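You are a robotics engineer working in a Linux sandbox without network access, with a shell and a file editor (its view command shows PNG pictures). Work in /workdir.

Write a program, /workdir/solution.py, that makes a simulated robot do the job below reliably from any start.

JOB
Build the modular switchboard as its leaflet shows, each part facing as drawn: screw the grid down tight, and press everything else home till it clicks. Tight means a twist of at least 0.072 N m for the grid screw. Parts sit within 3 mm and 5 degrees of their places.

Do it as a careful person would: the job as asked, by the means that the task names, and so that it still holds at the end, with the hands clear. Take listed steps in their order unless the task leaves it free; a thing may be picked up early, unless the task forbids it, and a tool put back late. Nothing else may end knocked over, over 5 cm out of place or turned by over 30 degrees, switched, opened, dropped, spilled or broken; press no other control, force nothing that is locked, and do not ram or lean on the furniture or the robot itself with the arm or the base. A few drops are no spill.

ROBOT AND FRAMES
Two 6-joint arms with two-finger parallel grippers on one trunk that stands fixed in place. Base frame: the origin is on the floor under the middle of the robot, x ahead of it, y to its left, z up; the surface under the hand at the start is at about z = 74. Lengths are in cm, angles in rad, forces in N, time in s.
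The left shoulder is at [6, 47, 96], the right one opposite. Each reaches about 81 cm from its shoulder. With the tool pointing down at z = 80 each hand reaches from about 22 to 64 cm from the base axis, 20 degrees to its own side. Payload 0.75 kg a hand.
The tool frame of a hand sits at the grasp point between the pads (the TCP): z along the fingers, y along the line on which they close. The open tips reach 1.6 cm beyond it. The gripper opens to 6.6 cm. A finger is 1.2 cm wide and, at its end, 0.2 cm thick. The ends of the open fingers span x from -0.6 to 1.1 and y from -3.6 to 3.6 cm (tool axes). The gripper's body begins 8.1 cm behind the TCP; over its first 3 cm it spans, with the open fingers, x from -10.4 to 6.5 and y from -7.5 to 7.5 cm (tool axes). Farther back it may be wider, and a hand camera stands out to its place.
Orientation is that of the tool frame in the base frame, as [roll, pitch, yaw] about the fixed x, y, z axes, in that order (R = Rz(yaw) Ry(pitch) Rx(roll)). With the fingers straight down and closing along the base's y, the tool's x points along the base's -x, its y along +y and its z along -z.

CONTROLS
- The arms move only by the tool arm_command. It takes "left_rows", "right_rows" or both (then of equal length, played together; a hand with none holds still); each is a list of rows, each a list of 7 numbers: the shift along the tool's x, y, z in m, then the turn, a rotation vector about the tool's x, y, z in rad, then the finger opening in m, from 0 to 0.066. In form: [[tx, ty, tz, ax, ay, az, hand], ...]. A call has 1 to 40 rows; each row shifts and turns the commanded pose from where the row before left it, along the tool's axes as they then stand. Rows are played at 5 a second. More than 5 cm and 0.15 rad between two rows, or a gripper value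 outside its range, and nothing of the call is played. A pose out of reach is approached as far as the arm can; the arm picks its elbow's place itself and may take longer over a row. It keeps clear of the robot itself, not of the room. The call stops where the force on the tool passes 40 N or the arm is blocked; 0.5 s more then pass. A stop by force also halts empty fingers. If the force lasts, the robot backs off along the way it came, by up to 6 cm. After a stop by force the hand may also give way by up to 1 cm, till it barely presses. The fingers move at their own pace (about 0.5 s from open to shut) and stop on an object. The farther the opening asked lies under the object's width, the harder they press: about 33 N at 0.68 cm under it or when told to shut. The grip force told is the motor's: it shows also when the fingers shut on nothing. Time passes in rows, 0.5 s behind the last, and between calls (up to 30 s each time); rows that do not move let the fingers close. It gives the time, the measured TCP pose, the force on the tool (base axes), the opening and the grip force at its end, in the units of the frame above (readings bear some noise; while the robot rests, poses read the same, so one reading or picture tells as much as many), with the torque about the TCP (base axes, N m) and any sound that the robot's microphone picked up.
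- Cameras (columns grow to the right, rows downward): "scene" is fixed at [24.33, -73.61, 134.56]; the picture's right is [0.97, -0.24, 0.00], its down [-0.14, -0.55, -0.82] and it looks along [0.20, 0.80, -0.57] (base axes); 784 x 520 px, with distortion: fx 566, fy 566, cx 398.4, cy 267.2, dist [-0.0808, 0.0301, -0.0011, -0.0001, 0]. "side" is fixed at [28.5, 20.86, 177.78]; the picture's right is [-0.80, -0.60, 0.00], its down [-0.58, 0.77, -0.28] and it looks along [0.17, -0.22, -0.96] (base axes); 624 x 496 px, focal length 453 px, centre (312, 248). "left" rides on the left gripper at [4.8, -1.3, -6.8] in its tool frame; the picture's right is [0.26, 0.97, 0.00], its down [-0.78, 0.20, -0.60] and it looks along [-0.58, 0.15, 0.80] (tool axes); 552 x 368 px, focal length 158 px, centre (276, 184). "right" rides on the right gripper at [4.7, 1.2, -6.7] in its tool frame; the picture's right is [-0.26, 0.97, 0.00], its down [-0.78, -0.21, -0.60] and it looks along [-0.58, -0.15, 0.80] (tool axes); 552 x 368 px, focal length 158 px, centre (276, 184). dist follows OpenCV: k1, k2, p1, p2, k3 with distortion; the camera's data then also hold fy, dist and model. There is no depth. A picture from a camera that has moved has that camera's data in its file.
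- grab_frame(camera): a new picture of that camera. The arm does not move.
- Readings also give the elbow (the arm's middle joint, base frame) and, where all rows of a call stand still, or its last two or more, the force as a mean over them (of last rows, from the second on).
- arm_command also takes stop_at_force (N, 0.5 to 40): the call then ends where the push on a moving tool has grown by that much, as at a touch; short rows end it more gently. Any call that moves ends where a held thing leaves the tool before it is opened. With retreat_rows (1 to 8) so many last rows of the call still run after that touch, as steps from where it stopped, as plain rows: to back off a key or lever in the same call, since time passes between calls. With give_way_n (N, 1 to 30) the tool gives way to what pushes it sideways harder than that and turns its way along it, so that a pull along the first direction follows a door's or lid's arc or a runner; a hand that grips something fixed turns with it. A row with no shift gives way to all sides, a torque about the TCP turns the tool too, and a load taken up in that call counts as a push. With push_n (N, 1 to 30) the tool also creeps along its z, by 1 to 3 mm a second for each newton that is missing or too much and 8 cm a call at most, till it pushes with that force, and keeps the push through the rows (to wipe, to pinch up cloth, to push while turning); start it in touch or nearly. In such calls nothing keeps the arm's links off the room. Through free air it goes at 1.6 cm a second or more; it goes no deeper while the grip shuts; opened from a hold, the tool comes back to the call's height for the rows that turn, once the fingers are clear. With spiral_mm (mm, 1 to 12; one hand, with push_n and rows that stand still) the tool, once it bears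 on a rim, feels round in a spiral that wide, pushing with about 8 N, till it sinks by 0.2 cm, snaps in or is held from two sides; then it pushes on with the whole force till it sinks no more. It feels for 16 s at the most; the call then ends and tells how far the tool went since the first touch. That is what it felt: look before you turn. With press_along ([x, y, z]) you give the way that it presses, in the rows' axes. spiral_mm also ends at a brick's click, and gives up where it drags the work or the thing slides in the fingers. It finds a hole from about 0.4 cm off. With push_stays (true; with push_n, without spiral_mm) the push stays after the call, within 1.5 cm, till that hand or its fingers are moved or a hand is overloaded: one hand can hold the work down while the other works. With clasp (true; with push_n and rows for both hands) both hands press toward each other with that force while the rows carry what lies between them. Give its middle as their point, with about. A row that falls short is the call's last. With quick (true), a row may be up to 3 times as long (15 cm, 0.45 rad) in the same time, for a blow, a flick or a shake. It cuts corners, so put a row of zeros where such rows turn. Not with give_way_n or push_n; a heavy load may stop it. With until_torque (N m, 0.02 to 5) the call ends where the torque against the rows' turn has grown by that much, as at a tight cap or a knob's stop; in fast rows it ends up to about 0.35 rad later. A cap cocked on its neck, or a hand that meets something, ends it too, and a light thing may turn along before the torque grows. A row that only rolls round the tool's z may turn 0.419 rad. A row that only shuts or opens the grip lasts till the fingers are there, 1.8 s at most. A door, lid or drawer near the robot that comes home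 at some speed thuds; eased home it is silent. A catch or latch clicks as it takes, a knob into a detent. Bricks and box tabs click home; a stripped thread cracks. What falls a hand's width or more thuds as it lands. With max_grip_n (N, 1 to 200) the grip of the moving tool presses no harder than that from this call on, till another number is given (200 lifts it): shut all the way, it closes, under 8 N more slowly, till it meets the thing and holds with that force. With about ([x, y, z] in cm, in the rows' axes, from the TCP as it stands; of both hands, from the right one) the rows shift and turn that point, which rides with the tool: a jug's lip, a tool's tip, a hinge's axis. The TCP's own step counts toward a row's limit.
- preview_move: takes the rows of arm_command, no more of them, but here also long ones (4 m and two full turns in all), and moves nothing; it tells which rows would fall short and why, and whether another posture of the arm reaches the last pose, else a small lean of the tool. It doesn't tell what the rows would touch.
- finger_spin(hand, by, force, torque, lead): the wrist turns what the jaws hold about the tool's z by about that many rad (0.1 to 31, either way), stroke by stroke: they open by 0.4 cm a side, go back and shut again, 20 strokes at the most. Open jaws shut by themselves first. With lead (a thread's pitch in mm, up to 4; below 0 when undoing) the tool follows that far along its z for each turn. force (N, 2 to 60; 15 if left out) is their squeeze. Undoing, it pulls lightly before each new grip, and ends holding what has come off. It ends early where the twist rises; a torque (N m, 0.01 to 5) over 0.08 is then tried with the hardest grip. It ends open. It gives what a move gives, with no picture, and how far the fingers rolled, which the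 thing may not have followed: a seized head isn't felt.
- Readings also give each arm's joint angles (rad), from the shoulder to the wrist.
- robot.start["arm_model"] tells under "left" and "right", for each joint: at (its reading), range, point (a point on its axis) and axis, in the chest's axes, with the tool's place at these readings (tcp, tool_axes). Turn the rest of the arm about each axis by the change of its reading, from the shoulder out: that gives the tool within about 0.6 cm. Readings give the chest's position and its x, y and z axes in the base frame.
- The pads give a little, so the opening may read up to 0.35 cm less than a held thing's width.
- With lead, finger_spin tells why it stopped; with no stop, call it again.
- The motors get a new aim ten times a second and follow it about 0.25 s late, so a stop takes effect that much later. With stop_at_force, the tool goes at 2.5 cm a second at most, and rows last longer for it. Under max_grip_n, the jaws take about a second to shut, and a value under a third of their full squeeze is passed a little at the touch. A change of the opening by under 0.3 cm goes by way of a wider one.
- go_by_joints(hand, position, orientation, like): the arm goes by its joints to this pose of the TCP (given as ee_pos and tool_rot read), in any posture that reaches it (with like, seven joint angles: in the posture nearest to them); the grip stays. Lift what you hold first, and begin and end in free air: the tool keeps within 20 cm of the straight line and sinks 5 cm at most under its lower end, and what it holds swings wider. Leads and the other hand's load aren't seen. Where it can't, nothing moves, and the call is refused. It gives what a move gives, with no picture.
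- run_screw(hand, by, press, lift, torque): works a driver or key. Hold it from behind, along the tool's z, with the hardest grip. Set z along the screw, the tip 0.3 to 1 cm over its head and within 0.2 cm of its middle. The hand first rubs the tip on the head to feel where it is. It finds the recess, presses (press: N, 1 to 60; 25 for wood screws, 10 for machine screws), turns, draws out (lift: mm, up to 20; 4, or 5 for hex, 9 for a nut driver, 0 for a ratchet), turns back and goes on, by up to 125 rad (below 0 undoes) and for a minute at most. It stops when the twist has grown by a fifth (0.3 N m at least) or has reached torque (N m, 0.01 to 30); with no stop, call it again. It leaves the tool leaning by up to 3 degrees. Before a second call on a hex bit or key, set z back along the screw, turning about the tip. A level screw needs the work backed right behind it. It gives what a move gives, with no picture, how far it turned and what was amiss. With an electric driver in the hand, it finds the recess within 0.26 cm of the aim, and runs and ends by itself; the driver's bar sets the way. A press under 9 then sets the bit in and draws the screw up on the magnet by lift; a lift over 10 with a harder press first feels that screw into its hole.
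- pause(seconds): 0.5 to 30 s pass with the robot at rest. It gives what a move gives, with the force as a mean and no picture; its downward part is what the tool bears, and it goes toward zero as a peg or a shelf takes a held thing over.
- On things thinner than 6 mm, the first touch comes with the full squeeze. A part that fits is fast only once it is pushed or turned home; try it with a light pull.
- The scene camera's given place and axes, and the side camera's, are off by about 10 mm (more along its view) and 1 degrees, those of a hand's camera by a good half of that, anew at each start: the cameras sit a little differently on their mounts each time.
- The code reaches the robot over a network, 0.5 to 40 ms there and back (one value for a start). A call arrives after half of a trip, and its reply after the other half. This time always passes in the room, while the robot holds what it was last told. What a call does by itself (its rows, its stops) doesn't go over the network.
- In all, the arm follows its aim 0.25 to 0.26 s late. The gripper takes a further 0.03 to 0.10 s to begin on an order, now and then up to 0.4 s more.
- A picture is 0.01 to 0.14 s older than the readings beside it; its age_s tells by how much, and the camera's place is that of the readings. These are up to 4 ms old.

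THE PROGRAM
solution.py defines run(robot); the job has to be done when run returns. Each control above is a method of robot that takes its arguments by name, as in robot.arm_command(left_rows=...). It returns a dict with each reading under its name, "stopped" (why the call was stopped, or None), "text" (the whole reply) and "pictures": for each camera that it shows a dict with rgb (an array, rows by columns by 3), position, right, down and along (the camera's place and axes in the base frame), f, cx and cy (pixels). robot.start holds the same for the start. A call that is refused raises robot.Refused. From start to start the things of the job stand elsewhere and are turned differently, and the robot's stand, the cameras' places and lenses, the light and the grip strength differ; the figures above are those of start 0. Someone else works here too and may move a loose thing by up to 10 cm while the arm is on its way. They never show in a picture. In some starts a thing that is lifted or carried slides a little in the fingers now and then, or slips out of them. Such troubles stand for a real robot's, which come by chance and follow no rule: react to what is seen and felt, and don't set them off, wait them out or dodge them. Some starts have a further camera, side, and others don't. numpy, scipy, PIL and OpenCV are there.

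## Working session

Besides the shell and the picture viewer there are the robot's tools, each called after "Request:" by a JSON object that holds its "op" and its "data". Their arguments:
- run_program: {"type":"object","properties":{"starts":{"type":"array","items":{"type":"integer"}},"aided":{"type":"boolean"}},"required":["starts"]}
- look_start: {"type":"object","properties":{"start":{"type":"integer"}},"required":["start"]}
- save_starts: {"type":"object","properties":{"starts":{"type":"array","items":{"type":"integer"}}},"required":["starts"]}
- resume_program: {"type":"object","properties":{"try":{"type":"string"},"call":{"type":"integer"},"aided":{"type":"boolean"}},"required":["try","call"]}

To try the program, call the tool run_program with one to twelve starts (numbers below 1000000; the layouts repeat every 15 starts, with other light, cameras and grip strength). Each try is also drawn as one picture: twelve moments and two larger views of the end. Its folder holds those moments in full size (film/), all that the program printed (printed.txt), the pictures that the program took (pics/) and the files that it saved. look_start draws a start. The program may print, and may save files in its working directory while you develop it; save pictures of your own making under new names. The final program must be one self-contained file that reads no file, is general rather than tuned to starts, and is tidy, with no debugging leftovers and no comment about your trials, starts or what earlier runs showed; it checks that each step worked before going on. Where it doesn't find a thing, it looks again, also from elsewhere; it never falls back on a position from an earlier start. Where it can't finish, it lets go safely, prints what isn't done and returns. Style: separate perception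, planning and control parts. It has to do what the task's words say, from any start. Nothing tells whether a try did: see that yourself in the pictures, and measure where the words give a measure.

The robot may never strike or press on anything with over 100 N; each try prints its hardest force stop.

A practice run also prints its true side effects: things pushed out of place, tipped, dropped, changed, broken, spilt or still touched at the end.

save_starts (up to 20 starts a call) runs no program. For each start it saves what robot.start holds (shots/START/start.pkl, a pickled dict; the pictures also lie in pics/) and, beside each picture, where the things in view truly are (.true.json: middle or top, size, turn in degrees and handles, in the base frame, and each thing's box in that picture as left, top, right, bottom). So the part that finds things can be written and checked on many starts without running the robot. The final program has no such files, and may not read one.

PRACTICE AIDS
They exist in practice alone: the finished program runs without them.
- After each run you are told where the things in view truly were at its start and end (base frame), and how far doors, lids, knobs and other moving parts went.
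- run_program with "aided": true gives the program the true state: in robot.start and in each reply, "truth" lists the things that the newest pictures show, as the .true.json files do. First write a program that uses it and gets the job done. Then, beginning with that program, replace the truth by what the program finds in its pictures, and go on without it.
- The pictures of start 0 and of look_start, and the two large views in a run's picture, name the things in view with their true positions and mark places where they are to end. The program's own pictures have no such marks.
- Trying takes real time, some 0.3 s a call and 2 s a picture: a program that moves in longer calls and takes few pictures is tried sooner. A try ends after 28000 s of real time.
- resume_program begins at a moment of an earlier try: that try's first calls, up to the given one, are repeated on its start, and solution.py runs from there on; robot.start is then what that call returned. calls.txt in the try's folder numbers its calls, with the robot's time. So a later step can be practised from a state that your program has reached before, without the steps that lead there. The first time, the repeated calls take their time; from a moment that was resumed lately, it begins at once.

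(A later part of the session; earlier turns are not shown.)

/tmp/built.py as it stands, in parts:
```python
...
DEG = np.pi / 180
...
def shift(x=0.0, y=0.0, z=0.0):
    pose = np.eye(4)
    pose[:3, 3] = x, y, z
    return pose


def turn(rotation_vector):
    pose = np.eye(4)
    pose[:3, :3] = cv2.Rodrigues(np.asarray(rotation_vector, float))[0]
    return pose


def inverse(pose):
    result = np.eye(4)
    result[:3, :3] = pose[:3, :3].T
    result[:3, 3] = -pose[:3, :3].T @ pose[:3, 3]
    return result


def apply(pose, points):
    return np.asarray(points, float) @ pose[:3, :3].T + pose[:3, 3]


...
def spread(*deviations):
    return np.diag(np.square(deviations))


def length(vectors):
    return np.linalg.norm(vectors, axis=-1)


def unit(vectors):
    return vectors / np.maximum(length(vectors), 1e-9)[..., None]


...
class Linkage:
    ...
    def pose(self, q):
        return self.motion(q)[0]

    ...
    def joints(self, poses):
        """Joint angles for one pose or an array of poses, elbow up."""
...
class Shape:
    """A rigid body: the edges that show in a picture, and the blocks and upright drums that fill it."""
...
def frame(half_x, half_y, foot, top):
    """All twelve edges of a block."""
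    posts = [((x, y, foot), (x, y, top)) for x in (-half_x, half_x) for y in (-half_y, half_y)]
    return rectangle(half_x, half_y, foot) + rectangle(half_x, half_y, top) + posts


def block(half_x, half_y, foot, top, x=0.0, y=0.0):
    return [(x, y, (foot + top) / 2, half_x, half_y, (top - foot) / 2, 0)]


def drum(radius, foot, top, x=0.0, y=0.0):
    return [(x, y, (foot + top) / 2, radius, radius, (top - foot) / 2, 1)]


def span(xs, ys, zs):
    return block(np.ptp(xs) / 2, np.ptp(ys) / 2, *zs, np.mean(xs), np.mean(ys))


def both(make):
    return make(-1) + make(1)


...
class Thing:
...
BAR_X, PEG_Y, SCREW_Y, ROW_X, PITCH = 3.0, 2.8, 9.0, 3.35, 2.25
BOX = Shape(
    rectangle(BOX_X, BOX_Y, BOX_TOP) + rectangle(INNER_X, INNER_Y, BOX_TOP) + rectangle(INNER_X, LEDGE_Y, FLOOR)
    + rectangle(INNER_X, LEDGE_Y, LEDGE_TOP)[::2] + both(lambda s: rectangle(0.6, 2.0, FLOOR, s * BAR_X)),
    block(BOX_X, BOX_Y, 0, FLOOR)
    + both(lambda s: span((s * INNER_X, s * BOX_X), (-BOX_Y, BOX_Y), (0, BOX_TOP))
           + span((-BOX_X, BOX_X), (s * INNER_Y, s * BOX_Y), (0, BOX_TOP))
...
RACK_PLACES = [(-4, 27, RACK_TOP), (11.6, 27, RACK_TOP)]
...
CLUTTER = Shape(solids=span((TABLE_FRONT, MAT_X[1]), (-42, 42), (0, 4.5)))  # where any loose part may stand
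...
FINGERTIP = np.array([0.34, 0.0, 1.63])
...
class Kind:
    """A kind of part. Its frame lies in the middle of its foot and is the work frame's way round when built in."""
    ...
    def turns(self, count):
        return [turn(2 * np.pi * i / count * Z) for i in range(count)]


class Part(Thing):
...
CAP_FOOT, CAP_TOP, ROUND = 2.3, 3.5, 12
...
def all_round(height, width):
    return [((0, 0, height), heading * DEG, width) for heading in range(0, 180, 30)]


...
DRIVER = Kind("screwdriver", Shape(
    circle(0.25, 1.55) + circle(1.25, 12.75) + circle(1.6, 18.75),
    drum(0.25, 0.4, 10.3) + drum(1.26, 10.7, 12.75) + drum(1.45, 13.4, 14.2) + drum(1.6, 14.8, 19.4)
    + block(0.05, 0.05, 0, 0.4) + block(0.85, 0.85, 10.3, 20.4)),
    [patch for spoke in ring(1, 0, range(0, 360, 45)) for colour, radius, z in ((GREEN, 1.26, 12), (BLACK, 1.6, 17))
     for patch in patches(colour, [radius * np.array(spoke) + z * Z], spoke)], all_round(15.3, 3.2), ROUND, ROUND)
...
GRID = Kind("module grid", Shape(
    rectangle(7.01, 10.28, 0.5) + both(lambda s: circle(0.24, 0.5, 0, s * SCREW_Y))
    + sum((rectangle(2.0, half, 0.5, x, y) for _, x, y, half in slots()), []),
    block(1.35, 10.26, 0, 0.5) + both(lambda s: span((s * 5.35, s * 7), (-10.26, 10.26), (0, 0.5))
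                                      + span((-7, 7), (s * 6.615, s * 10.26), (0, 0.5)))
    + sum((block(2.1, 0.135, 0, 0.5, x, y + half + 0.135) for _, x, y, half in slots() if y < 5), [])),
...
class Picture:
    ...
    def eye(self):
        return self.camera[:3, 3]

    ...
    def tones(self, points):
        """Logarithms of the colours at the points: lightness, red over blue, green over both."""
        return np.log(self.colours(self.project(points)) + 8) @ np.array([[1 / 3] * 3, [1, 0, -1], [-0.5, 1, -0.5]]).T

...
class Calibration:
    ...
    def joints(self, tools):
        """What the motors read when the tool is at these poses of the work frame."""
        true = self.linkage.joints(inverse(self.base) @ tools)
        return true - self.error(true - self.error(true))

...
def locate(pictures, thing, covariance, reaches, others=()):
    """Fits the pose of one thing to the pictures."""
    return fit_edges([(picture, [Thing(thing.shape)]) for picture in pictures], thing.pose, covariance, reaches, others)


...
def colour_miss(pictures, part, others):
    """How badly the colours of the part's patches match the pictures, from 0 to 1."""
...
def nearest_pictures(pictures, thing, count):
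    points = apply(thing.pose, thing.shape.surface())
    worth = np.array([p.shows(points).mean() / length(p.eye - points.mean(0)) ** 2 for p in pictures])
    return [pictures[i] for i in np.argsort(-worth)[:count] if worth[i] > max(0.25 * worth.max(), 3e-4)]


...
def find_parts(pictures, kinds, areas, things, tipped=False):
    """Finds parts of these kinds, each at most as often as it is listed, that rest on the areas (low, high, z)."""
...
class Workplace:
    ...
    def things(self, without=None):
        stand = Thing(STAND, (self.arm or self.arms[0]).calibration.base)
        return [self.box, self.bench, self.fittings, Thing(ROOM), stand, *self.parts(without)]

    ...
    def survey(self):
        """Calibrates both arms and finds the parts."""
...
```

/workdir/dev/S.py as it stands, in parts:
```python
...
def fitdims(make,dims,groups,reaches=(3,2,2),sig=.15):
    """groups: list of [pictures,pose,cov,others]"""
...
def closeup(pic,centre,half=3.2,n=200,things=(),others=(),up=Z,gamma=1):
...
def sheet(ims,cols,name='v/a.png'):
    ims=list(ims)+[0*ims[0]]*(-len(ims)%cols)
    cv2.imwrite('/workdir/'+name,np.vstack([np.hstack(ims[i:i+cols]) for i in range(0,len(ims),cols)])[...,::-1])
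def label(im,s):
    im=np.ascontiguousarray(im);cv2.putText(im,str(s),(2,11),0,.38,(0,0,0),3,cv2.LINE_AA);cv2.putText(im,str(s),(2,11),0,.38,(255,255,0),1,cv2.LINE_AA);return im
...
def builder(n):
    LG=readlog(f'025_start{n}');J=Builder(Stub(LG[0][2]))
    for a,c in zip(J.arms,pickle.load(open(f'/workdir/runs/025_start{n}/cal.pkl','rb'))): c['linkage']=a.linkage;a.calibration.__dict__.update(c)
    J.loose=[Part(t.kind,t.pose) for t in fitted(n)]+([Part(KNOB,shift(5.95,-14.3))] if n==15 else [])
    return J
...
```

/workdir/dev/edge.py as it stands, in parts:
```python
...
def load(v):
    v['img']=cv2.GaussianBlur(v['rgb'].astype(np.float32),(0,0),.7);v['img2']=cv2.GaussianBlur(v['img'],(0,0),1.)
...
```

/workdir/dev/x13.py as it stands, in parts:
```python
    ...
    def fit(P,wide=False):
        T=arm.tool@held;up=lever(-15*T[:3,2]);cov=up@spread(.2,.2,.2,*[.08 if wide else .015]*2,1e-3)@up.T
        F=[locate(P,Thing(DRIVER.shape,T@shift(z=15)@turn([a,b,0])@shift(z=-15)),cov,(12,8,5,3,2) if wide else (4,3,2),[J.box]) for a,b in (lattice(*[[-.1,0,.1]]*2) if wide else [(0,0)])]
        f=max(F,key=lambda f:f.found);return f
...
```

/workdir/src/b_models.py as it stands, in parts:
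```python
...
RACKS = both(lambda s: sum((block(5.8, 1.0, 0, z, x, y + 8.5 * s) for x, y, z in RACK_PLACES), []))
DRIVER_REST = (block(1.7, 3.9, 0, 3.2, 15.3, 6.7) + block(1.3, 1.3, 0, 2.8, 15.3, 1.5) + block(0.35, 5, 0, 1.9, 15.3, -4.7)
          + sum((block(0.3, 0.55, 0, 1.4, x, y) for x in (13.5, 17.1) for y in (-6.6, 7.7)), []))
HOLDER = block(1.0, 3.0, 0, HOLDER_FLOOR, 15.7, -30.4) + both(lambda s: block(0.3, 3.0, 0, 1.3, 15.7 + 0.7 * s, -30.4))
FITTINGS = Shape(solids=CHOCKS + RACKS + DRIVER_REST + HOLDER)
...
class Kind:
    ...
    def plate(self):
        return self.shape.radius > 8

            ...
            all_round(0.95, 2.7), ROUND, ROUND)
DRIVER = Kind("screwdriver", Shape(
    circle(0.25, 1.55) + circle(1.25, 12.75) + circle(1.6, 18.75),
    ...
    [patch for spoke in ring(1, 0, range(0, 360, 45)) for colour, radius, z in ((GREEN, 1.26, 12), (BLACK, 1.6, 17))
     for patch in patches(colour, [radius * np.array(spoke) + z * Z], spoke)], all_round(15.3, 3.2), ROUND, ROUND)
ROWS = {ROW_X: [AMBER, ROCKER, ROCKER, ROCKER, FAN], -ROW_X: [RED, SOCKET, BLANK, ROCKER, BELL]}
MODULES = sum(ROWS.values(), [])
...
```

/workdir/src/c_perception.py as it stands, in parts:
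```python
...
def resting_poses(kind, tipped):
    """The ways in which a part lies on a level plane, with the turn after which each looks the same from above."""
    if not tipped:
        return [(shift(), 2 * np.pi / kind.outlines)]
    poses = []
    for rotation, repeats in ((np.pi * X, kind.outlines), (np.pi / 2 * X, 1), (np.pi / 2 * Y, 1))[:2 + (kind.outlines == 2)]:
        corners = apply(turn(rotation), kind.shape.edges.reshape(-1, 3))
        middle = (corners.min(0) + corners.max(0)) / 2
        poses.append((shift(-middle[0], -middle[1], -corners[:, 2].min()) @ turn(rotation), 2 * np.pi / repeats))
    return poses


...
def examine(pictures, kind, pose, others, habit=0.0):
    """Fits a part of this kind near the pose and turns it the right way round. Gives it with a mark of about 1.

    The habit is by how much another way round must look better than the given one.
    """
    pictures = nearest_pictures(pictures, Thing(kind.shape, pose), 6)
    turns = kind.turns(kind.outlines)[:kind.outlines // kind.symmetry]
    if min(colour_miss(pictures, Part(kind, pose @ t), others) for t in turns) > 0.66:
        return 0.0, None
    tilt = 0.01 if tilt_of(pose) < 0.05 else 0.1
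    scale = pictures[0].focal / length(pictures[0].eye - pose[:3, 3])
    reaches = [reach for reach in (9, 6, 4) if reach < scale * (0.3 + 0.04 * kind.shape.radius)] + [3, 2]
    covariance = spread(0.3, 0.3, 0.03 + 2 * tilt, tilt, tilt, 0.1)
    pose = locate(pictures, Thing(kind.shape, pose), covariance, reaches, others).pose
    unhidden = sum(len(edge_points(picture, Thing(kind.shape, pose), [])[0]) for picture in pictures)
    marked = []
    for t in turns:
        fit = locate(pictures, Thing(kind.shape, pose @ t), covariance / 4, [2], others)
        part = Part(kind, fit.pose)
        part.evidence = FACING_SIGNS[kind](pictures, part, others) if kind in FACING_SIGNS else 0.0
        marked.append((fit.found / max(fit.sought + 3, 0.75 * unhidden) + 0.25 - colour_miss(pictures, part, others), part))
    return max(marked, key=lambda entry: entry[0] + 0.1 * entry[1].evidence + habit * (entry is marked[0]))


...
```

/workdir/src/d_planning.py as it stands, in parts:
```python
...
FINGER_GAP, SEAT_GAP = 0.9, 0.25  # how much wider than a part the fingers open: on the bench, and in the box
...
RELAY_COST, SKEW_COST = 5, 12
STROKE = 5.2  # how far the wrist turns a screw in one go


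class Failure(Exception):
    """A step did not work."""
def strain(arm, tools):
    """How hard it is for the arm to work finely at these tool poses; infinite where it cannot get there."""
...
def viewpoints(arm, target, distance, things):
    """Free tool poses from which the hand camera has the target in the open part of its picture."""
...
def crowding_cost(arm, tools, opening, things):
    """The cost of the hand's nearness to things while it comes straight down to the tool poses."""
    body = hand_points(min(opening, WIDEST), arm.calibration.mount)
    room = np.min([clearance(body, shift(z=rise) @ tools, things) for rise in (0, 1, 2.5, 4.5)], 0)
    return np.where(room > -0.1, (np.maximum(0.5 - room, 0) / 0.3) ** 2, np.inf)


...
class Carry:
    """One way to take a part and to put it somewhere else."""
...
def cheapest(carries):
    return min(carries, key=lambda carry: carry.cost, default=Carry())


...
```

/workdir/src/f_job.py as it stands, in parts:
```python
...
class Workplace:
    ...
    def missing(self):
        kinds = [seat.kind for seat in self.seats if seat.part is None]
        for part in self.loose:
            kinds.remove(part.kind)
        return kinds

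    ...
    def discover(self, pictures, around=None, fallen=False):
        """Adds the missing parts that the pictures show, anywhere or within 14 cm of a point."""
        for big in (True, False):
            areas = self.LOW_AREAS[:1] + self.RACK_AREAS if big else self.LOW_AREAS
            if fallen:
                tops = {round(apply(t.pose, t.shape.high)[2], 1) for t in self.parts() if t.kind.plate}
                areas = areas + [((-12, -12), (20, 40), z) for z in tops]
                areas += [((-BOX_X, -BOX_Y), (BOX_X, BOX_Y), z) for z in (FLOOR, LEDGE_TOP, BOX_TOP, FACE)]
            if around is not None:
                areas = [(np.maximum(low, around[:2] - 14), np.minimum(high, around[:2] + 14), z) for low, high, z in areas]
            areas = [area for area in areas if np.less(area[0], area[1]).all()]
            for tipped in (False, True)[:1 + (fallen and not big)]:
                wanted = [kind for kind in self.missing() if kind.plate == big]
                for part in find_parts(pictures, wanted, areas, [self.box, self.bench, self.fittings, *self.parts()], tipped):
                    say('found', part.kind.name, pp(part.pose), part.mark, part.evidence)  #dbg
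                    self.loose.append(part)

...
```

```bash
cd /workdir && cat dev/ed.py dev/show.py dev/crop.py dev/obs.py dev/x_common.py dev/t2.py dev/t4.py dev/moves.py dev/calls.py | cut -c1-260
```

```text
import re
def sub(f,a,b):
    p='/workdir/src/'+{'a':'a_geometry','b':'b_models','c':'c_perception','d':'d_planning','e':'e_control','f':'f_job'}[f]+'.py';s=open(p).read()
    if '...' in a.split('\n'):
        x,y=a.split('\n...\n');assert s.count(x)==1,(s.count(x),x);i=s.index(x);j=s.index(y,i+len(x))+len(y);s=s[:i]+b+s[j:]
    else:
        assert s.count(a)==1,(s.count(a),a);s=s.replace(a,b)
    open(p,'w').write(s)
from dev.S import *
import dev.S as S;S._SAY[0]=''
ims=[];sc=1.0
for a in sys.argv[1:]:
    if ':' not in a: sc=float(a);continue
    run,c=a.split(':');done=set();cs=list(map(int,c.split(',')));got={}
    for i,t,J,p,x in snaps(run,None,cs):
        if i in done: continue
        done.add(i);L=J.arm.load
        if t=='confirm':
            m,s=examine([p],x.kind,x.pose,[J.box,*J.parts(x)]);im=overlay(p,[s or x],[J.box,*J.parts(x)],sc);txt=f'{m:.2f} col {colour_miss([p],s or x,[]):.2f}'
        elif t=='hold':
            f=locate_held(p,L.shape,J.arm.holds)[0];im=overlay(p,[Thing(L.shape,p.tool@f.pose)],[],sc);txt=f'{f.found}/{f.sought}'
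        else:
            try: q,_=J.sight_box(x)
            except Failure: q=p
            H=[Thing(L.shape,q.tool@L.pose)] if L else [];im=overlay(q,[J.box,*J.built]+H,[],sc);txt=f'{J.fit.found}/{J.fit.sought}' if J.fit else ''
        got[i]=label(im,f'{run} {i} {t} {txt}')
    LG=readlog(run)
    ims+=[got[i] if i in got else label(cv2.resize(list(LG[i][2]['pictures'].values())[0]['rgb'],None,fx=sc,fy=sc),i) for i in cs]
sheet(ims,min(len(ims),int(1660//ims[0].shape[1])))
from dev.S import *
# python3 -m dev.crop RUN half scale calls...
LG=readlog(sys.argv[1]);h=int(sys.argv[2]);sc=float(sys.argv[3]);ims=[]
ids=[i for a in sys.argv[4:] for i in range(int(a.split('-')[0]),int(a.split('-')[-1])+1)]
for i in ids:
    n,kw,r=LG[i]
    if n!='grab_frame': continue
    im=r['pictures'][kw['camera']]['rgb']
    if h: im=im[max(160-h,0):max(160-h,0)+2*h,276-h:276+h]
    ims.append(label(cv2.resize(im,None,fx=sc,fy=sc,interpolation=cv2.INTER_CUBIC),i))
sheet(ims,min(len(ims),max(1,1500//ims[0].shape[1])))
from dev.S import *
ims=[]
for i,t,J,p,x in snaps(sys.argv[1],'obs'):
    ims.append(label(closeup(p,np.array([0,9*np.sign(x[1,3]) if x is not None else -9,5.3]),1.2,180,gamma=.8),i))
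sheet(ims[-32:],8)
BOXES={0:(50.2,2),8:(50.2,2),1:(40.2,2),2:(40.2,7),4:(40.2,7),5:(40.2,7),9:(40.2,7),13:(40.2,7),3:(45.2,2),14:(45.2,2),6:(40.2,-3),10:(40.2,-3),7:(40.2,17),11:(45.2,17),12:(40.2,12)}
def origin(arm):
    o=arm.calibration.values[12:15];return np.array([round((o[0]-.2)/5)*5+.2,round((o[1]-2)/5)*5+2,75.2])
def tell(J,name,arm,cam=None):
    if cam: J.robot.grab_frame(camera=cam)
    for t in J.robot.truth:
        if name in t['name']: say('   truth',t['name'],np.array(t['centre'])-origin(arm),'foot/top',np.array(t['foot_top_z'])-75.2,'yaw',t['yaw']+90,'tilt',t['tilt'])
def kind_of(n):
    for key,k in (('module grid',GRID),('blue neutral',BLUE_BAR),('green earth',GREEN_BAR),('grid screw',SCREW),('amber',AMBER),('rocker',ROCKER),('regulator knob',KNOB),('fan',FAN),('red power',RED),('socket module',SOCKET),('blank',BLANK),('bell',BELL),('cov
        if key in n: return k
def true_parts(T,o):
    out=[]
    for t in T:
        k=kind_of(t['name'])
        if k and 'foot_top_z' in t: p=Thing(k.shape,shift(*(np.r_[t['centre'][:2],t['foot_top_z'][0]]-o))@turn((t['yaw']+90)*DEG*Z));p.kind=k;p.tilt=t['tilt'];p.name=t['name'];out.append(p)
    return out
from dev.S import *
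import dev.S as S
S._SAY[0]=''
for n in (list(map(int,sys.argv[1:])) or SETS):
    P=survey(n)[0];T=fitted(n);t0=time.time();J=builder(n);J.loose=[];J.discover(P,J.missing());F=J.loose
    print(n,len(F),round(time.time()-t0),'missing',[k.name for k in J.missing()],end=': ')
    for f in F:
        c=[t for t in T if t.kind is f.kind and length(t.pose[:3,3]-f.pose[:3,3])<.5]
        ok=c and min(length(difference(f.pose@r,c[0].pose)[3:]) for r in f.kind.turns(f.kind.symmetry))<(.3 if f.kind.symmetry>2 else .05)
        if not ok or f.mark<.85 or (f.kind in FACING_SIGNS): print(f'{f.kind.name.split()[-1]} {f.mark*100:.0f}'+(f'e{f.evidence:.0f}' if (f.kind in FACING_SIGNS) else '')+('' if ok else f' ?{f.pose[:3,3].round(1)}'),end=', ')
    print()
from dev.S import *
import os as _os
# plan whole job offline for surveyed layouts
for n in map(int,sys.argv[1:]):
    LG=readlog(f'025_start{n}');J=Builder(Stub(LG[0][2]))
    for a,c in zip(J.arms,pickle.load(open(f'runs/025_start{n}/cal.pkl','rb'))): c['linkage']=a.linkage;a.calibration.__dict__.update(c)
    J.loose=[Part(t.kind,t.pose) for t in fitted(n)]+([Part(KNOB,shift(5.95,-14.3))] if n==15 else [])
    print(n,end=': ')
    for seat in J.seats[:int(_os.environ.get('N',99))]:
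        print(seat.kind.name.split()[-1][:4],end=' ');t0=time.time()
        for _ in range(6):
            try: part,c=plan_carry(J.arms,[p for p in J.loose if p.kind is seat.kind],shift(z=seat.release)@seat.pose,J.things(),J.loose)
            except Failure as e: print('FAIL',end=' ');part=[p for p in J.loose if p.kind is seat.kind][0];break
            print(('' if part.kind is seat.kind else '['+part.kind.name[-5:]+']')+f'{c.arm.side[0]}{c.cost:.0f}/{np.degrees(tilt_of(c.goal@inverse(c.held)@FINGERS_DOWN)):.0f}°'+('' if c.final else f'@{c.goal[0,3]:.0f},{c.goal[1,3]:.0f}'),end=' ')
            part.pose=c.goal
            if c.final: break
        J.loose.remove(part);part.pose=seat.pose;J.built.append(part);seat.part=part
        if seat.kind is SCREW: a,T=plan_turning(J.arms,[*seat.pose[:2,3],4.65]);print('turn',a.side[0],f'{strain(a,T):.0f}',end=' ')
        print(f'{time.time()-t0:.0f}s',end=', ')
    print()
from dev.S import *
for run in sys.argv[1:]:
    f=open(f'/workdir/runs/{run}/log.pkl','rb');known=[];i=-1;print('==',run)
    while True:
        try: n,kw,r=pickle.load(f)
        except EOFError: break
        i+=1
        if isinstance(r,str): continue
        for t in [t for t in r.get('truth') or [] if 'foot_top_z' in t]:
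            same=[k for k in known if k['name']==t['name']]
            m=[k for k in same if length(np.subtract(k['centre'],t['centre']))<.35 and abs((k['yaw']-t['yaw']+180)%360-180)<6]
            if m: m[0]['last']=i;continue
            if t['foot_top_z'][0]>75.75 and t['name'] not in('grey module grid','white cover plate') or t['foot_top_z'][0]>77.5: continue
            t['last']=i;known.append(t)
            if len(same)>={'white rocker switch':4,'grid screw':2}.get(t['name'],1): print(i,t['name'],t['centre'],t['yaw'],t['tilt'],'|',[(k['centre'][:2],k['yaw'],k['last']) for k in same if k['last']<i and length(np.subtract(k['centre'],t['centre']))<12])
from dev.S import *
LG=readlog(sys.argv[1])
for rg in sys.argv[2:]:
    a,b=map(int,rg.split('-'))
    for i in range(a,b+1):
        n,kw,r=LG[i]
        if n=='grab_frame': continue
        s=kw.get('hand') or ('left' if 'left_rows' in kw else 'right');rows=np.array(kw.get(s+'_rows',[[0]*7]))
        print(i,len(rows),rows[:,:3].sum(0)*100,{k:v for k,v in kw.items() if 'rows' not in k},r[s+'_ee_pos'],np.delete(r[s+'_joint angles'],2),r[s+'_contact_force'],r[s+'_width'],[l for l in r['text'].split('\n') if not l.startswith(('left_','right_','chest',
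```

```bash
cd /workdir && for d in runs/044_* runs/03[0-9]_*; do [ -f $d/say.txt ] && awk -v d=$d '/SEAT [34] /{f=1} /SEAT 5 /{f=0} f&&/align 1.82/{a=$0} f&&/lower|spiral|offset|set down/{if(a)print d,a; a=""; print "   ",$0}' $d/say.txt | head -7 | cut -c1-150; done; python3 -m dev.crop 044_start9 60 3 296-326
```

```text
runs/044_start0 [383] align 1.82 0.01 <0 -1 -1|-0.1 -0.2 0.0> box 353 382 [-0.06 -9.06 3.18] y-149.7 t0.3 hold 28 39 <-2 -1 -1|0.2 -0.1 0.4>
    [384] lower 0.7 <-2 0 77|0.0 -0.1 -0.0> [-2.8 -2.8 2.5]
    [385] lower 0.4 <-3 0 48|0.0 0.1 -0.0> [-4.4 -3.4 3. ]
    [389] offset [(17, 26), (24, 26), (25, 26), (15, 28)] <-3 -1 63|0.0 -0.2 0.0>
    [482] offset [(17, 26), (20, 26), (9, 30), (13, 32)] <-3 -4 38|0.3 -0.2 -0.0>
    [484] offset [(16, 26), (21, 26), (11, 30), (14, 40)] <-3 -4 39|0.3 -0.2 -0.0>
    [562] offset [(16, 26), (19, 26), (8, 30), (15, 32)] <0 2 34|-0.1 0.0 0.0>
runs/044_start13 [257] align 1.82 0.04 <-4 -3 4|0.1 0.2 -0.0> box 441 475 [0.16 -9.03 3.23] y-59.9 t0.1 hold 29 37 <-5 -2 -3|0.3 -0.1 0.2>
    [258] lower 0.7 <-6 4 77|0.2 0.2 0.1> [0.5 0.8 1.7]
    [259] lower 0.4 <-14 3 37|-0.1 0.2 0.1> [0. -0.2 4.9]
    [263] offset [(26, 26), (26, 26), (12, 26), (14, 28)] <-4 -2 21|0.1 -0.3 -0.0>
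    [745] offset [(16, 26), (16, 26), (10, 26), (3, 28)] <-4 1 -2|-0.1 -0.3 -0.0>
    [763] set down <12 1 4|0.0 -0.1 0.1> [0.3 0.4 6. ]
runs/044_start13 [786] align 1.82 0.03 <2 3 5|-0.0 -0.2 0.0> box 241 279 [0.05 8.85 3.14] y-31.1 t0.2 hold 24 36 <1 0 -0|-0.0 0.3 -0.5>
runs/044_start3 [289] align 1.82 0.09 <-1 9 13|0.0 0.3 0.0> box 283 321 [-0.02 -8.95 3.2 ] y-29.8 t0.2 hold 31 36 <-1 -1 -1|0.2 -0.0 0.4>
    [294] lower 0.7 <-2 -5 72|-0.0 0.1 -0.1> [1.4 0.3 2.7]
    [295] lower 0.4 <-4 -7 46|-0.0 0.1 -0.1> [0.5 1.3 4.9]
    [299] offset [(21, 26), (21, 26), (18, 26), (21, 36)] <-3 1 6|-0.1 -0.2 0.0>
    [892] offset [(24, 26), (12, 26), (14, 26), (10, 28)] <0 -2 -8|0.1 -0.0 -0.0>
    [894] offset [(25, 26), (17, 26), (12, 28), (10, 28)] <0 -1 -9|0.1 -0.0 -0.0>
    [909] offset [(18, 26), (15, 26), (7, 26), (13, 28)] <1 3 -5|-0.2 0.0 -0.0>
runs/044_start5 [305] align 1.82 0.06 <6 -6 -5|-0.4 0.0 0.0> box 378 402 [-0.09 -8.95 3.23] y30.1 t0.6 hold 29 36 <-1 2 0|-0.2 -0.3 -0.1>
    [307] lower 0.7 <1 2 85|0.2 0.0 -0.1> [2.8 4.4 2.9]
    [308] lower 0.4 <-1 -5 51|0.1 -0.0 0.2> [-5.1 -6.5 3.2]
    [312] offset [(16, 26), (26, 26), (13, 26), (12, 26)] <-0 -1 41|0.1 -0.1 0.0>
    [464] offset [(23, 26), (15, 26), (13, 26), (13, 36)] <-1 -1 -3|0.1 -0.1 0.0>
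    [482] set down <20 22 31|0.6 -0.3 -0.0> [-3.6 -5.7 7.9]
runs/044_start7 [306] align 1.82 0.06 <-6 -1 -4|0.1 0.2 -0.0> box 362 392 [0.01 -9.03 3.28] y30.0 t0.1 hold 29 32 <0 0 0|0.0 -0.1 -0.3>
    [311] lower 0.7 <-0 -6 72|-0.1 -0.1 0.2> [0. 0.7 4.5]
    [312] lower 0.4 <3 -10 71|-0.2 -0.1 0.2> [-1.2 1.2 8.1]
    [316] offset [(14, 26), (14, 26), (14, 26), (12, 28)] <-2 2 9|-0.1 -0.1 0.0>
    [861] offset [(21, 26), (15, 26), (12, 26), (9, 28)] <1 0 -1|0.0 0.0 0.0>
    [863] offset [(23, 26), (16, 26), (10, 26), (9, 28)] <2 -0 -4|0.1 0.1 -0.0>
    [1467] offset [(21, 26), (16, 26), (13, 26), (12, 28)] <2 -1 -7|0.1 0.1 -0.0>
runs/044_start9 [296] align 1.82 0.04 <-1 4 -2|0.2 0.1 0.0> box 433 449 [0.07 -9.03 3.18] y30.0 t0.2 hold 25 36 <0 -0 -0|-0.0 -0.0 -0.1>
    [297] lower 0.7 <9 7 96|0.1 -0.2 0.1> [-2.2 -2. 7. ]
    [298] lower 0.4 <22 23 91|0.6 -0.6 0.1> [3. 3. 8.5]
    [302] offset [(20, 26), (21, 26), (16, 26), (18, 28)] <2 -3 -5|0.2 0.1 0.0>
    [330] offset [(13, 26), (22, 26), (20, 26), (13, 28)] <3 -5 30|0.3 0.2 -0.0>
    [344] offset [(17, 26), (16, 26), (9, 28), (6, 28)] <1 -3 -4|0.2 0.1 -0.0>
    [355] offset [(15, 26), (15, 26), (10, 26), (12, 28)] <-1 7 -2|-0.4 -0.1 0.0>
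runs/030_start21 [23] align 1.82 0.03 <-0 0 9|-0.8 0.1 -0.0> box 287 306 [0.08 -8.97 3.19] y30.0 t0.2 hold 21 30 <-3 -0 -1|0.0 -0.9 0.0>
    [24] lower 0.7 <4 -3 76|0.0 -0.1 0.1> [1.3 1.8 2.1]
    [25] lower 0.4 <-5 -10 32|-0.1 0.2 0.0> [-1.9 -2.6 2.8]
    [28] offset [(19, 26), (24, 26), (24, 26), (20, 36)] <2 -1 49|0.0 0.2 -0.0>
    [223] offset [(2, 2), (0, 0), (0, 0), (8, 21)] <-2 0 14|-0.0 -0.2 -0.0>
    [224] offset [(2, 2), (0, 0), (0, 0), (10, 22)] <-2 0 15|-0.0 -0.2 -0.0>
    [415] offset [(10, 15), (6, 7), (19, 27), (13, 33)] <0 -3 40|0.2 0.0 -0.0>
runs/037_start11 [354] align 1.82 0.03 <-1 1 12|0.2 0.0 0.0> box 231 236 [-0.04 -9. 3.25] y120.1 t0.2 hold 33 40 <-0 0 0|0.1 -0.0 0.2>
    [355] lower 0.7 <-3 -0 86|-0.1 0.1 0.1> [-4.9 -6.6 4.7]
    [356] lower 0.4 <3 2 45|0.1 -0.0 0.0> [0.1 0.2 2.2]
    [360] offset [(21, 26), (27, 28), (13, 30), (21, 40)] <1 -0 48|0.0 0.0 -0.0>
```

View /workdir/v/a.png

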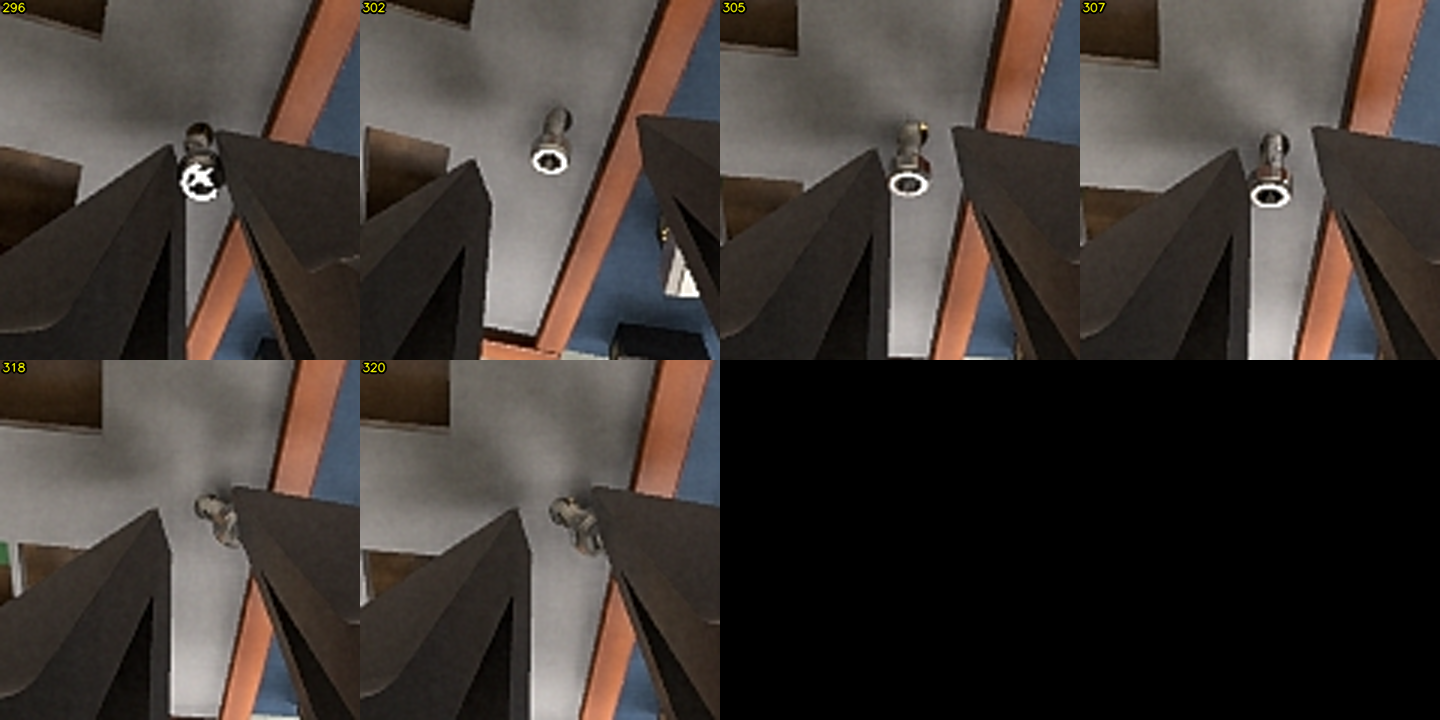

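```bash
cd /workdir && cp -r src bak/src_050 && cat > /tmp/a.py <<'E'
from dev.ed import sub
sub('b','''DRIVER_REST = (block(1.7
...
for y in (-6.6, 7.7)), []))''','''DRIVER_REST = sum((block(0.3, 0.55, 0, 1.4, x, y) for x in (13.5, 17.1) for y in (-6.6, 7.7)), [])''')
sub('b','return self.shape.radius > 8','return self.shape.high[0] > 6')
sub('c','''    if not tipped:
        return [(shift(), 2 * np.pi / kind.outlines)]''','''    if kind is DRIVER:
        return [(DRIVER_LYING, 2 * np.pi)]
    if not tipped:
        return [(shift(), 2 * np.pi / kind.outlines)]''')
sub('b','''ROWS = {ROW_X''','''DRIVER_LYING = shift(z=1.42) @ turn(-88 * DEG * X) @ shift(z=-HANDLE)
ROWS = {ROW_X''')
sub('b','all_round(15.3, 3.2), ROUND, ROUND)','[], ROUND, ROUND)')
sub('b','DRIVER = Kind(','HANDLE = 15.5  # from the screwdriver\'s tip to where the fingers hold it\nDRIVER = Kind(')
sub('f','kinds = [seat.kind for seat in self.seats if seat.part is None]','kinds = [seat.kind for seat in self.seats if seat.part is None] + [DRIVER]')
sub('f','if kind.plate == big]','if (kind.shape.radius > 8) == big]')
E
python3 - < /tmp/a.py; cat > /tmp/a.py <<'E'
from dev.S import *
import dev.S as S
S._SAY[0]=''
ims=[]
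for n in SETS:
    P=survey(n)[0];J=builder(n);t0=time.time()
    F=find_parts(P,[DRIVER],J.LOW_AREAS[:1],[J.box,J.bench,J.fittings]);print(n,round(time.time()-t0,1),[(f.mark.__round__(2),f.pose[:3,3],f.pose[:3,2]) for f in F])
    t=F[0] if F else Part(DRIVER,shift(15.3,5.8)@DRIVER_LYING)
    for p in nearest_pictures(P,t,2)[:1]: ims.append(label(closeup(p,np.array([15.3,1,1.5]),11.5,500,[t],[J.box],up=X,gamma=.7),f'{n} {colour_miss([p],t,[]):.2f}')[150:350])
sheet(ims,3)
E
python3 - < /tmp/a.py
```

```text
15 0.7 [(0.86, array([15.3 , -9.71,  0.73]), array([0.  , 1.  , 0.04]))]
17 0.8 [(0.94, array([15.16, -9.65,  0.68]), array([0.01, 1.  , 0.05]))]
18 0.9 []
21 0.8 []
22 0.8 [(0.89, array([15.18, -9.67,  0.59]), array([0.01, 1.  , 0.05]))]
26 0.7 [(0.8, array([15.24, -9.7 ,  0.67]), array([0.01, 1.  , 0.05]))]
27 0.8 [(0.87, array([15.1 , -9.7 ,  0.65]), array([0.02, 1.  , 0.05]))]
40 0.7 [(0.87, array([15.35, -9.62,  0.71]), array([-0.  ,  1.  ,  0.05]))]
```

View /workdir/v/a.png

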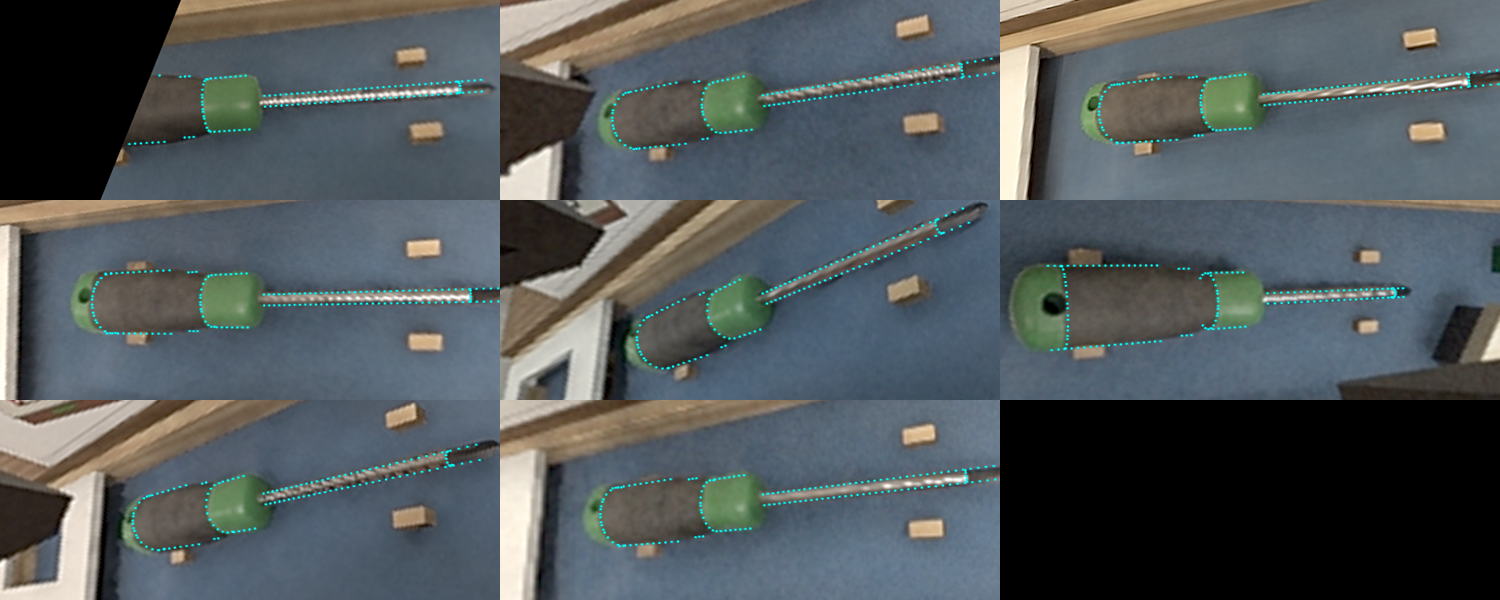

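```bash
cd /workdir && cat > /tmp/a.py <<'E'
from dev.S import *
import dev.S as S
S._SAY[0]=''
ex=S.examine
def e(P,k,pose,o,habit=0):
    m,p=ex(P,k,pose,o,habit)
    if abs(pose[0,3]-15)<2: print('   ',pose[:3,3],pose[:3,2],round(m,2),p and p.pose[:3,3])
    return m,p
S.examine=e
for n in SETS:
    P=survey(n)[0];J=builder(n);t0=time.time()
    F=find_parts(P,[DRIVER],J.LOW_AREAS[:1],[J.box,J.bench,J.fittings])
    t=Part(DRIVER,shift(15.3,5.8)@DRIVER_LYING);Q=nearest_pictures(P,t,4)
    print(n,len(F),ex(P,DRIVER,t.pose,[J.box])[0],colour_miss(Q,t,[]),[np.median([p.tones(np.array([[15.3,y,z]]))[0]-p.mat_tone for p in Q],0) for y,z in ((2.2,2.5),(7,3.05),(-4,1.1))])
E
python3 - < /tmp/a.py
```

```text
    [ 15.19 -10.36   0.88] [0.   1.   0.03] 0.86 [15.3  -9.71  0.73]
15 1 0.8404854512322799 0.19008919173594577 [array([0.05, 0.53, 0.43]), array([-0.24,  0.57,  0.  ]), array([ 0.62,  0.39, -0.02])]
    [ 15.19 -10.36   0.88] [0.   1.   0.03] 0.94 [15.16 -9.65  0.68]
17 1 0.902491134949059 0.1675720207654665 [array([0.16, 0.51, 0.44]), array([-0.16,  0.58, -0.  ]), array([0.48, 0.51, 0.  ])]
    [ 15.19 -10.86   0.88] [0.   1.   0.03] 0.67 [ 15.2  -11.2    0.69]
    [ 14.69 -36.86   0.88] [0.   1.   0.03] -0.03 [ 14.57 -36.97   0.7 ]
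18 0 0.9098264058711031 0.19469722169914555 [array([0.22, 0.5 , 0.44]), array([-0.09,  0.57, -0.01]), array([0.38, 0.53, 0.  ])]
    [ 15.19 -10.36   0.88] [0.   1.   0.03] 0.67 [ 15.29 -10.32   0.67]
    [14.17 39.47  0.88] [-1.   -0.02  0.03] 0.29 [14.11 39.16  0.91]
    [ 14.69 -36.86   0.88] [0.   1.   0.03] -0.04 [ 14.64 -37.13   0.88]
21 0 0.8664064813257488 0.14462237332776737 [array([0.1 , 0.5 , 0.43]), array([-0.19,  0.56, -0.  ]), array([ 0.45,  0.46, -0.01])]
    [ 15.19 -10.36   0.88] [0.   1.   0.03] 0.89 [15.18 -9.67  0.59]
    [ 14.69 -36.86   0.88] [0.   1.   0.03] 0.0 None
22 1 0.875888985740162 0.19211960748109067 [array([0.22, 0.46, 0.43]), array([-0.09,  0.53,  0.  ]), array([ 0.26,  0.52, -0.01])]
    [ 14.69 -37.36   0.88] [0.   1.   0.03] 0.0 None
    [15.19 -9.86  0.88] [0.   1.   0.03] 0.8 [15.24 -9.7   0.67]
26 1 0.8527568368770868 0.2308883539329335 [array([0.29, 0.46, 0.38]), array([-0.09,  0.54, -0.  ]), array([ 0.5 ,  0.45, -0.01])]
    [ 14.69 -36.86   0.88] [0.   1.   0.03] 0.03 [ 14.6  -36.62   0.74]
    [ 15.19 -10.86   0.88] [0.   1.   0.03] 0.87 [15.1  -9.7   0.65]
27 1 0.8895365318857257 0.13534945467784135 [array([0.16, 0.48, 0.44]), array([-0.16,  0.55, -0.  ]), array([ 0.18,  0.49, -0.  ])]
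    [ 14.69 -36.86   0.88] [0.   1.   0.03] 0.0 None
    [15.19 -9.86  0.88] [0.   1.   0.03] 0.87 [15.35 -9.62  0.71]
40 1 0.8718345298988502 0.19417581729837088 [array([0.08, 0.53, 0.42]), array([-0.09,  0.57, -0.  ]), array([ 0.28,  0.51, -0.01])]
```

```bash
cd /workdir && cat > /tmp/a.py <<'E'
from dev.ed import sub
sub('b','shift(z=1.42) @ turn(-88 * DEG * X)','shift(z=1.45) @ turn(-87 * DEG * X)')
sub('c','''    pose = locate(pictures, Thing(kind.shape, pose), covariance, reaches, others).pose
''','''    fits = [locate(pictures, Thing(kind.shape, pose @ shift(z=along)), covariance, reaches, others)
            for along in ((0, 0.8, -0.8, 1.6) if kind is DRIVER else (0,))]
    pose = max(fits, key=lambda fit: fit.share).pose
''')
sub('d','''STROKE = 5.2  # how far the wrist turns a screw in one go
''','''STROKE = 5.2  # how far the wrist turns a screw in one go
SWING = np.linspace(0.84, -0.84, 22)  # the headings through which a level hand turns the upright screwdriver
DRIVER_RELAY = shift(*RACK_PLACES[0] + np.array([0, 1.6, -0.35])) @ turn(-93.7 * DEG * X) @ shift(z=-HANDLE)
''')
open('/workdir/src/d_planning.py','a').write('''

def handle_holds(pitches):
    """Poses of the screwdriver across the fingers, its tip on the camera's side and pitched forward by these degrees."""
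    return [shift(*FINGERTIP - depth * Z) @ turn(-(90 + pitch) * DEG * Y) @ shift(z=-HANDLE)
            for pitch in pitches for depth in (1.25, 1.05, 0.85, 0.7, 0.55) if depth > 0.6 or pitch > 5]


def plan_handling(arm, pose, holds, things):
    """The best of these holds for a screwdriver that lies at the pose. The goal is that pose, spun to suit the hand."""
    spun, width, carries = pose @ np.array(DRIVER.turns(120)), 2 * DRIVER.shape.high[0], []
    for hold in holds:
        tools = spun @ inverse(hold)
        costs = strain(arm, tools) + 10 * (1 + tools[:, 2, 2]) + 8 * apply(hold, HANDLE * Z)[2]
        usable = np.flatnonzero((costs < 30) & (tools[:, 2, 2] < -0.6))
        if len(usable):
            costs = costs[usable] + crowding_cost(arm, tools[usable], width + FINGER_GAP, things)
            carries.append(Carry(costs.min(), arm, inverse(hold), width + FINGER_GAP, hold, width, spun[usable[costs.argmin()]]))
    return cheapest(carries)


def driving_pose(arm, hold, tip, heading):
    """The tool's pose that has the screwdriver upright on its tip, swung by the heading out of the arm's plane."""
    outward, fingers = tip - apply(arm.calibration.base, arm.linkage.shoulder), hold[2, :3]
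    yaw = np.arctan2(outward[1], outward[0]) - np.arctan2(fingers[1], fingers[0]) + heading
    return shift(*tip) @ turn(yaw * Z) @ inverse(hold)


def driving_room(arm, head):
    """The room that the screwdriver and the hand take up while they work over a screw's head."""
    hand = Shape(solids=span((-24, 7), (-7.5, 7.5), (-32, -6)) + span((-16, 2.5), (-5, 5), (-6, 2)))
    return [Thing(Shape(solids=drum(1, 0, 10) + drum(2.5, 10, 35)), shift(*head)),
            *(Thing(hand, driving_pose(arm, arm.load.pose, head, heading)) for heading in SWING[::7])]


def plan_watching(arm, point, things):
    """The two tool poses from which the hand camera best tells where a thing stands over the point."""
    tools = np.concatenate([viewpoints(arm, point, distance, things) for distance in (13, 15, 17, 20, 23, 27)])
    rays = point - (tools @ arm.calibration.mount)[:, :3, 3]
    blur, flat = length(rays) ** 2 / length(rays[:, :2]), unit(rays * [1, 1, 0])
    costs = np.hypot(blur[:, None], blur) / (length(np.cross(flat[:, None], flat)) + 1e-6)
    if costs.min(initial=np.inf) > 200:
        raise Failure("the other hand cannot watch the screw")
    return [tools[i] for i in np.unravel_index(costs.argmin(), costs.shape)]
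''')
E
python3 - < /tmp/a.py; cat > dev/t20.py <<'E'
from dev.S import *
import dev.S as S
S._SAY[0]=''
for b in sorted(set(BOXES.values())):
    J=builder(22);arm,eye=J.arms
    for a in J.arms: a.calibration.values[12:14]+=np.array(b)-BOXES[7]
    J.loose=[p for p in J.loose if p.kind is not GRID];J.built=[Part(GRID,J.seats[2].pose)]
    home=shift(15.25,5.8)@DRIVER_LYING;print(b,end=' ')
    def show(c): 
        if np.isinf(c.cost): return 'none'
        T=c.goal@c.take;return f'c{c.cost:.0f} s{strain(arm,T):.1f} d{1.63-apply(c.held,HANDLE*Z)[2]:.2f} p{np.degrees(-np.arcsin(c.held[2,2])):.0f} r{np.degrees(np.arcsin(T[2,1])):.0f}'
    c=plan_handling(arm,home,handle_holds((0,5)),J.things());print(show(c),'|',show(plan_handling(arm,home,handle_holds(range(10,41,5)),J.things())),'|',show(plan_handling(arm,DRIVER_RELAY,handle_holds((0,5)),J.things())))
    arm.load=Part(DRIVER,handle_holds((8,))[0]);arm.linkage.posture=-1
    for y in (-9,9):
        head=np.array([0,y,5.]);q=arm.calibration.joints(np.array([driving_pose(arm,arm.load.pose,head+r*Z,h) for h,r in ((.84,0),(0,0),(0,11))]));J.arm=eye
        try: V=plan_watching(eye,head,J.things()+driving_room(arm,head)+[Thing(CLUTTER)])
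        except Failure: V=[]
        R=[(v@eye.calibration.mount)[:3,3]-head for v in V]
        print('   ',y,'q2',q[:,2],'q4',q[:,4],[(int(length(r)),int(np.degrees(np.arctan2(r[1],r[0]))),int(np.degrees(np.arcsin(unit(r)[2])))) for r in R],[eye.calibration.joints(v)[3:].round(1).tolist() for v in V])
E
python3 -m dev.t20
```

```text
(40.2, -3) none | c10 s0.5 d0.85 p30 r-12 | c3 s0.0 d1.25 p-0 r-0
    -9 q2 [0.94 1.52 1.42] q4 [-1.08 -0.46 -0.19] [(17, -30, 54), (22, -100, 41)] [[0.7, 1.5, 1.6], [0.9, 0.9, -1.3]]
    9 q2 [1.79 2.18 2.08] q4 [-1.19 -0.77 -0.41] [(22, -65, 40), (26, -115, 40)] [[0.8, 1.0, -2.5], [0.7, 0.5, -0.5]]
(40.2, 2) c10 s1.2 d0.70 p5 r-15 | c8 s0.4 d0.85 p20 r-9 | c3 s0.0 d1.25 p-0 r-0
    -9 q2 [1.25 1.74 1.64] q4 [-1.11 -0.56 -0.27] [(17, -30, 54), (22, -100, 41)] [[0.7, 1.5, 1.7], [0.9, 0.8, -1.2]]
    9 q2 [1.94 2.33 2.21] q4 [-1.23 -0.84 -0.43] [(22, -65, 40), (26, -110, 38)] [[0.7, 1.0, -2.4], [0.6, 0.5, -0.7]]
(40.2, 7) c7 s0.8 d1.05 p5 r-6 | c7 s0.3 d1.05 p10 r-6 | c3 s0.0 d1.25 p-0 r-0
    -9 q2 [1.49 1.92 1.83] q4 [-1.14 -0.65 -0.34] [(17, -30, 54), (22, -100, 41)] [[0.7, 1.5, 1.8], [0.8, 0.8, -1.1]]
    9 q2 [2.07 2.45 2.33] q4 [-1.26 -0.89 -0.44] [(22, -65, 40), (26, -119, 54)] [[0.7, 1.1, -2.3], [0.4, 0.6, 1.3]]
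(40.2, 12) c6 s0.1 d1.05 p5 r-6 | c6 s0.0 d1.05 p10 r-6 | c3 s0.0 d1.25 p-0 r-0
    -9 q2 [1.68 2.09 1.99] q4 [-1.17 -0.73 -0.39] [(26, -45, 45), (26, -115, 40)] [[0.6, 1.6, -2.6], [0.8, 0.5, -0.6]]
    9 q2 [2.19 2.57 2.44] q4 [-1.29 -0.94 -0.44] [(26, -72, 50), (26, -106, 54)] [[0.5, 0.9, -2.8], [0.5, 0.9, 1.0]]
(40.2, 17) c6 s0.0 d1.05 p5 r-6 | c6 s0.0 d1.05 p10 r-6 | c3 s0.0 d1.25 p-0 r-0
    -9 q2 [1.85 2.24 2.14] q4 [-1.21 -0.8  -0.42] [(22, -65, 40), (26, -121, 51)] [[0.8, 1.0, -2.5], [0.6, 0.5, 0.7]]
    9 q2 [2.28 2.66 2.52] q4 [-1.32 -0.97 -0.43] [] []
(45.2, 2) none | c12 s0.9 d0.70 p30 r-15 | c3 s0.0 d1.25 p-0 r-0
    -9 q2 [1.05 1.6  1.5 ] q4 [-1.09 -0.5  -0.22] [(17, -30, 54), (22, -100, 41)] [[0.7, 1.6, 1.8], [0.8, 0.9, -1.1]]
    9 q2 [1.79 2.19 2.08] q4 [-1.19 -0.78 -0.41] [(22, -65, 40), (26, -119, 54)] [[0.7, 1.2, -2.3], [0.6, 0.6, 1.1]]
(45.2, 17) c7 s0.5 d1.05 p5 r-6 | c7 s0.3 d1.05 p10 r-6 | c3 s0.0 d1.25 p-0 r-0
    -9 q2 [1.7  2.11 2.  ] q4 [-1.18 -0.74 -0.39] [(22, -65, 40), (26, -110, 38)] [[0.7, 1.1, -2.4], [0.7, 0.6, -0.8]]
    9 q2 [2.13 2.51 2.38] q4 [-1.28 -0.91 -0.45] [] []
(50.2, 2) none | none | c3 s0.0 d1.25 p-0 r-0
    -9 q2 [0.77 1.43 1.32] q4 [-1.07 -0.42 -0.15] [(22, -65, 40), (27, -118, 43)] [[0.7, 1.3, -2.7], [0.8, 0.8, -0.5]]
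    9 q2 [1.62 2.03 1.93] q4 [-1.16 -0.7  -0.37] [(26, -119, 54), (26, -73, 46)] [[0.6, 0.7, 1.1], [0.6, 1.1, -2.7]]
```

```bash
cd /workdir && cat > /tmp/a.py <<'E'
from dev.S import *
import dev.S as S
S._SAY[0]=''
def make(hx,hy,h,dx,y): return Shape(sum(([(np.add(a,(15.3+s*dx,y,0)),np.add(b,(15.3+s*dx,y,0))) for a,b in frame(hx,hy,0,h)] for s in (-1,1)),[]),both(lambda s:block(hx,hy,0,h,15.3+s*dx,y)))
G=[];ims=[]
for n in SETS:
    P=survey(n)[0];t=Thing(make(.3,.55,1.,1.8,-6.6));P=nearest_pictures(P,t,6)
    G.append([P,shift(),spread(.05,.05,.01,1e-4,1e-4,1e-4),[Thing(BOX),Thing(DRIVER.shape,shift(15.25,5.8)@DRIVER_LYING)]])
sh=fitdims(make,dict(hx=.3,hy=.55,h=1.,dx=1.8,y=-6.6),G,(4,3,2,2),.5)
for g in G[:4]:
    for p in g[0][:4]: ims.append(closeup(p,np.array([15.3,-6.6,.5]),2.8,250,[Thing(sh,g[1])],g[3]))
sheet(ims,6)
E
python3 - < /tmp/a.py
```

```text
{'hx': 0.29, 'hy': 0.59, 'h': 0.75, 'dx': 1.91, 'y': -6.48} 0.25
```

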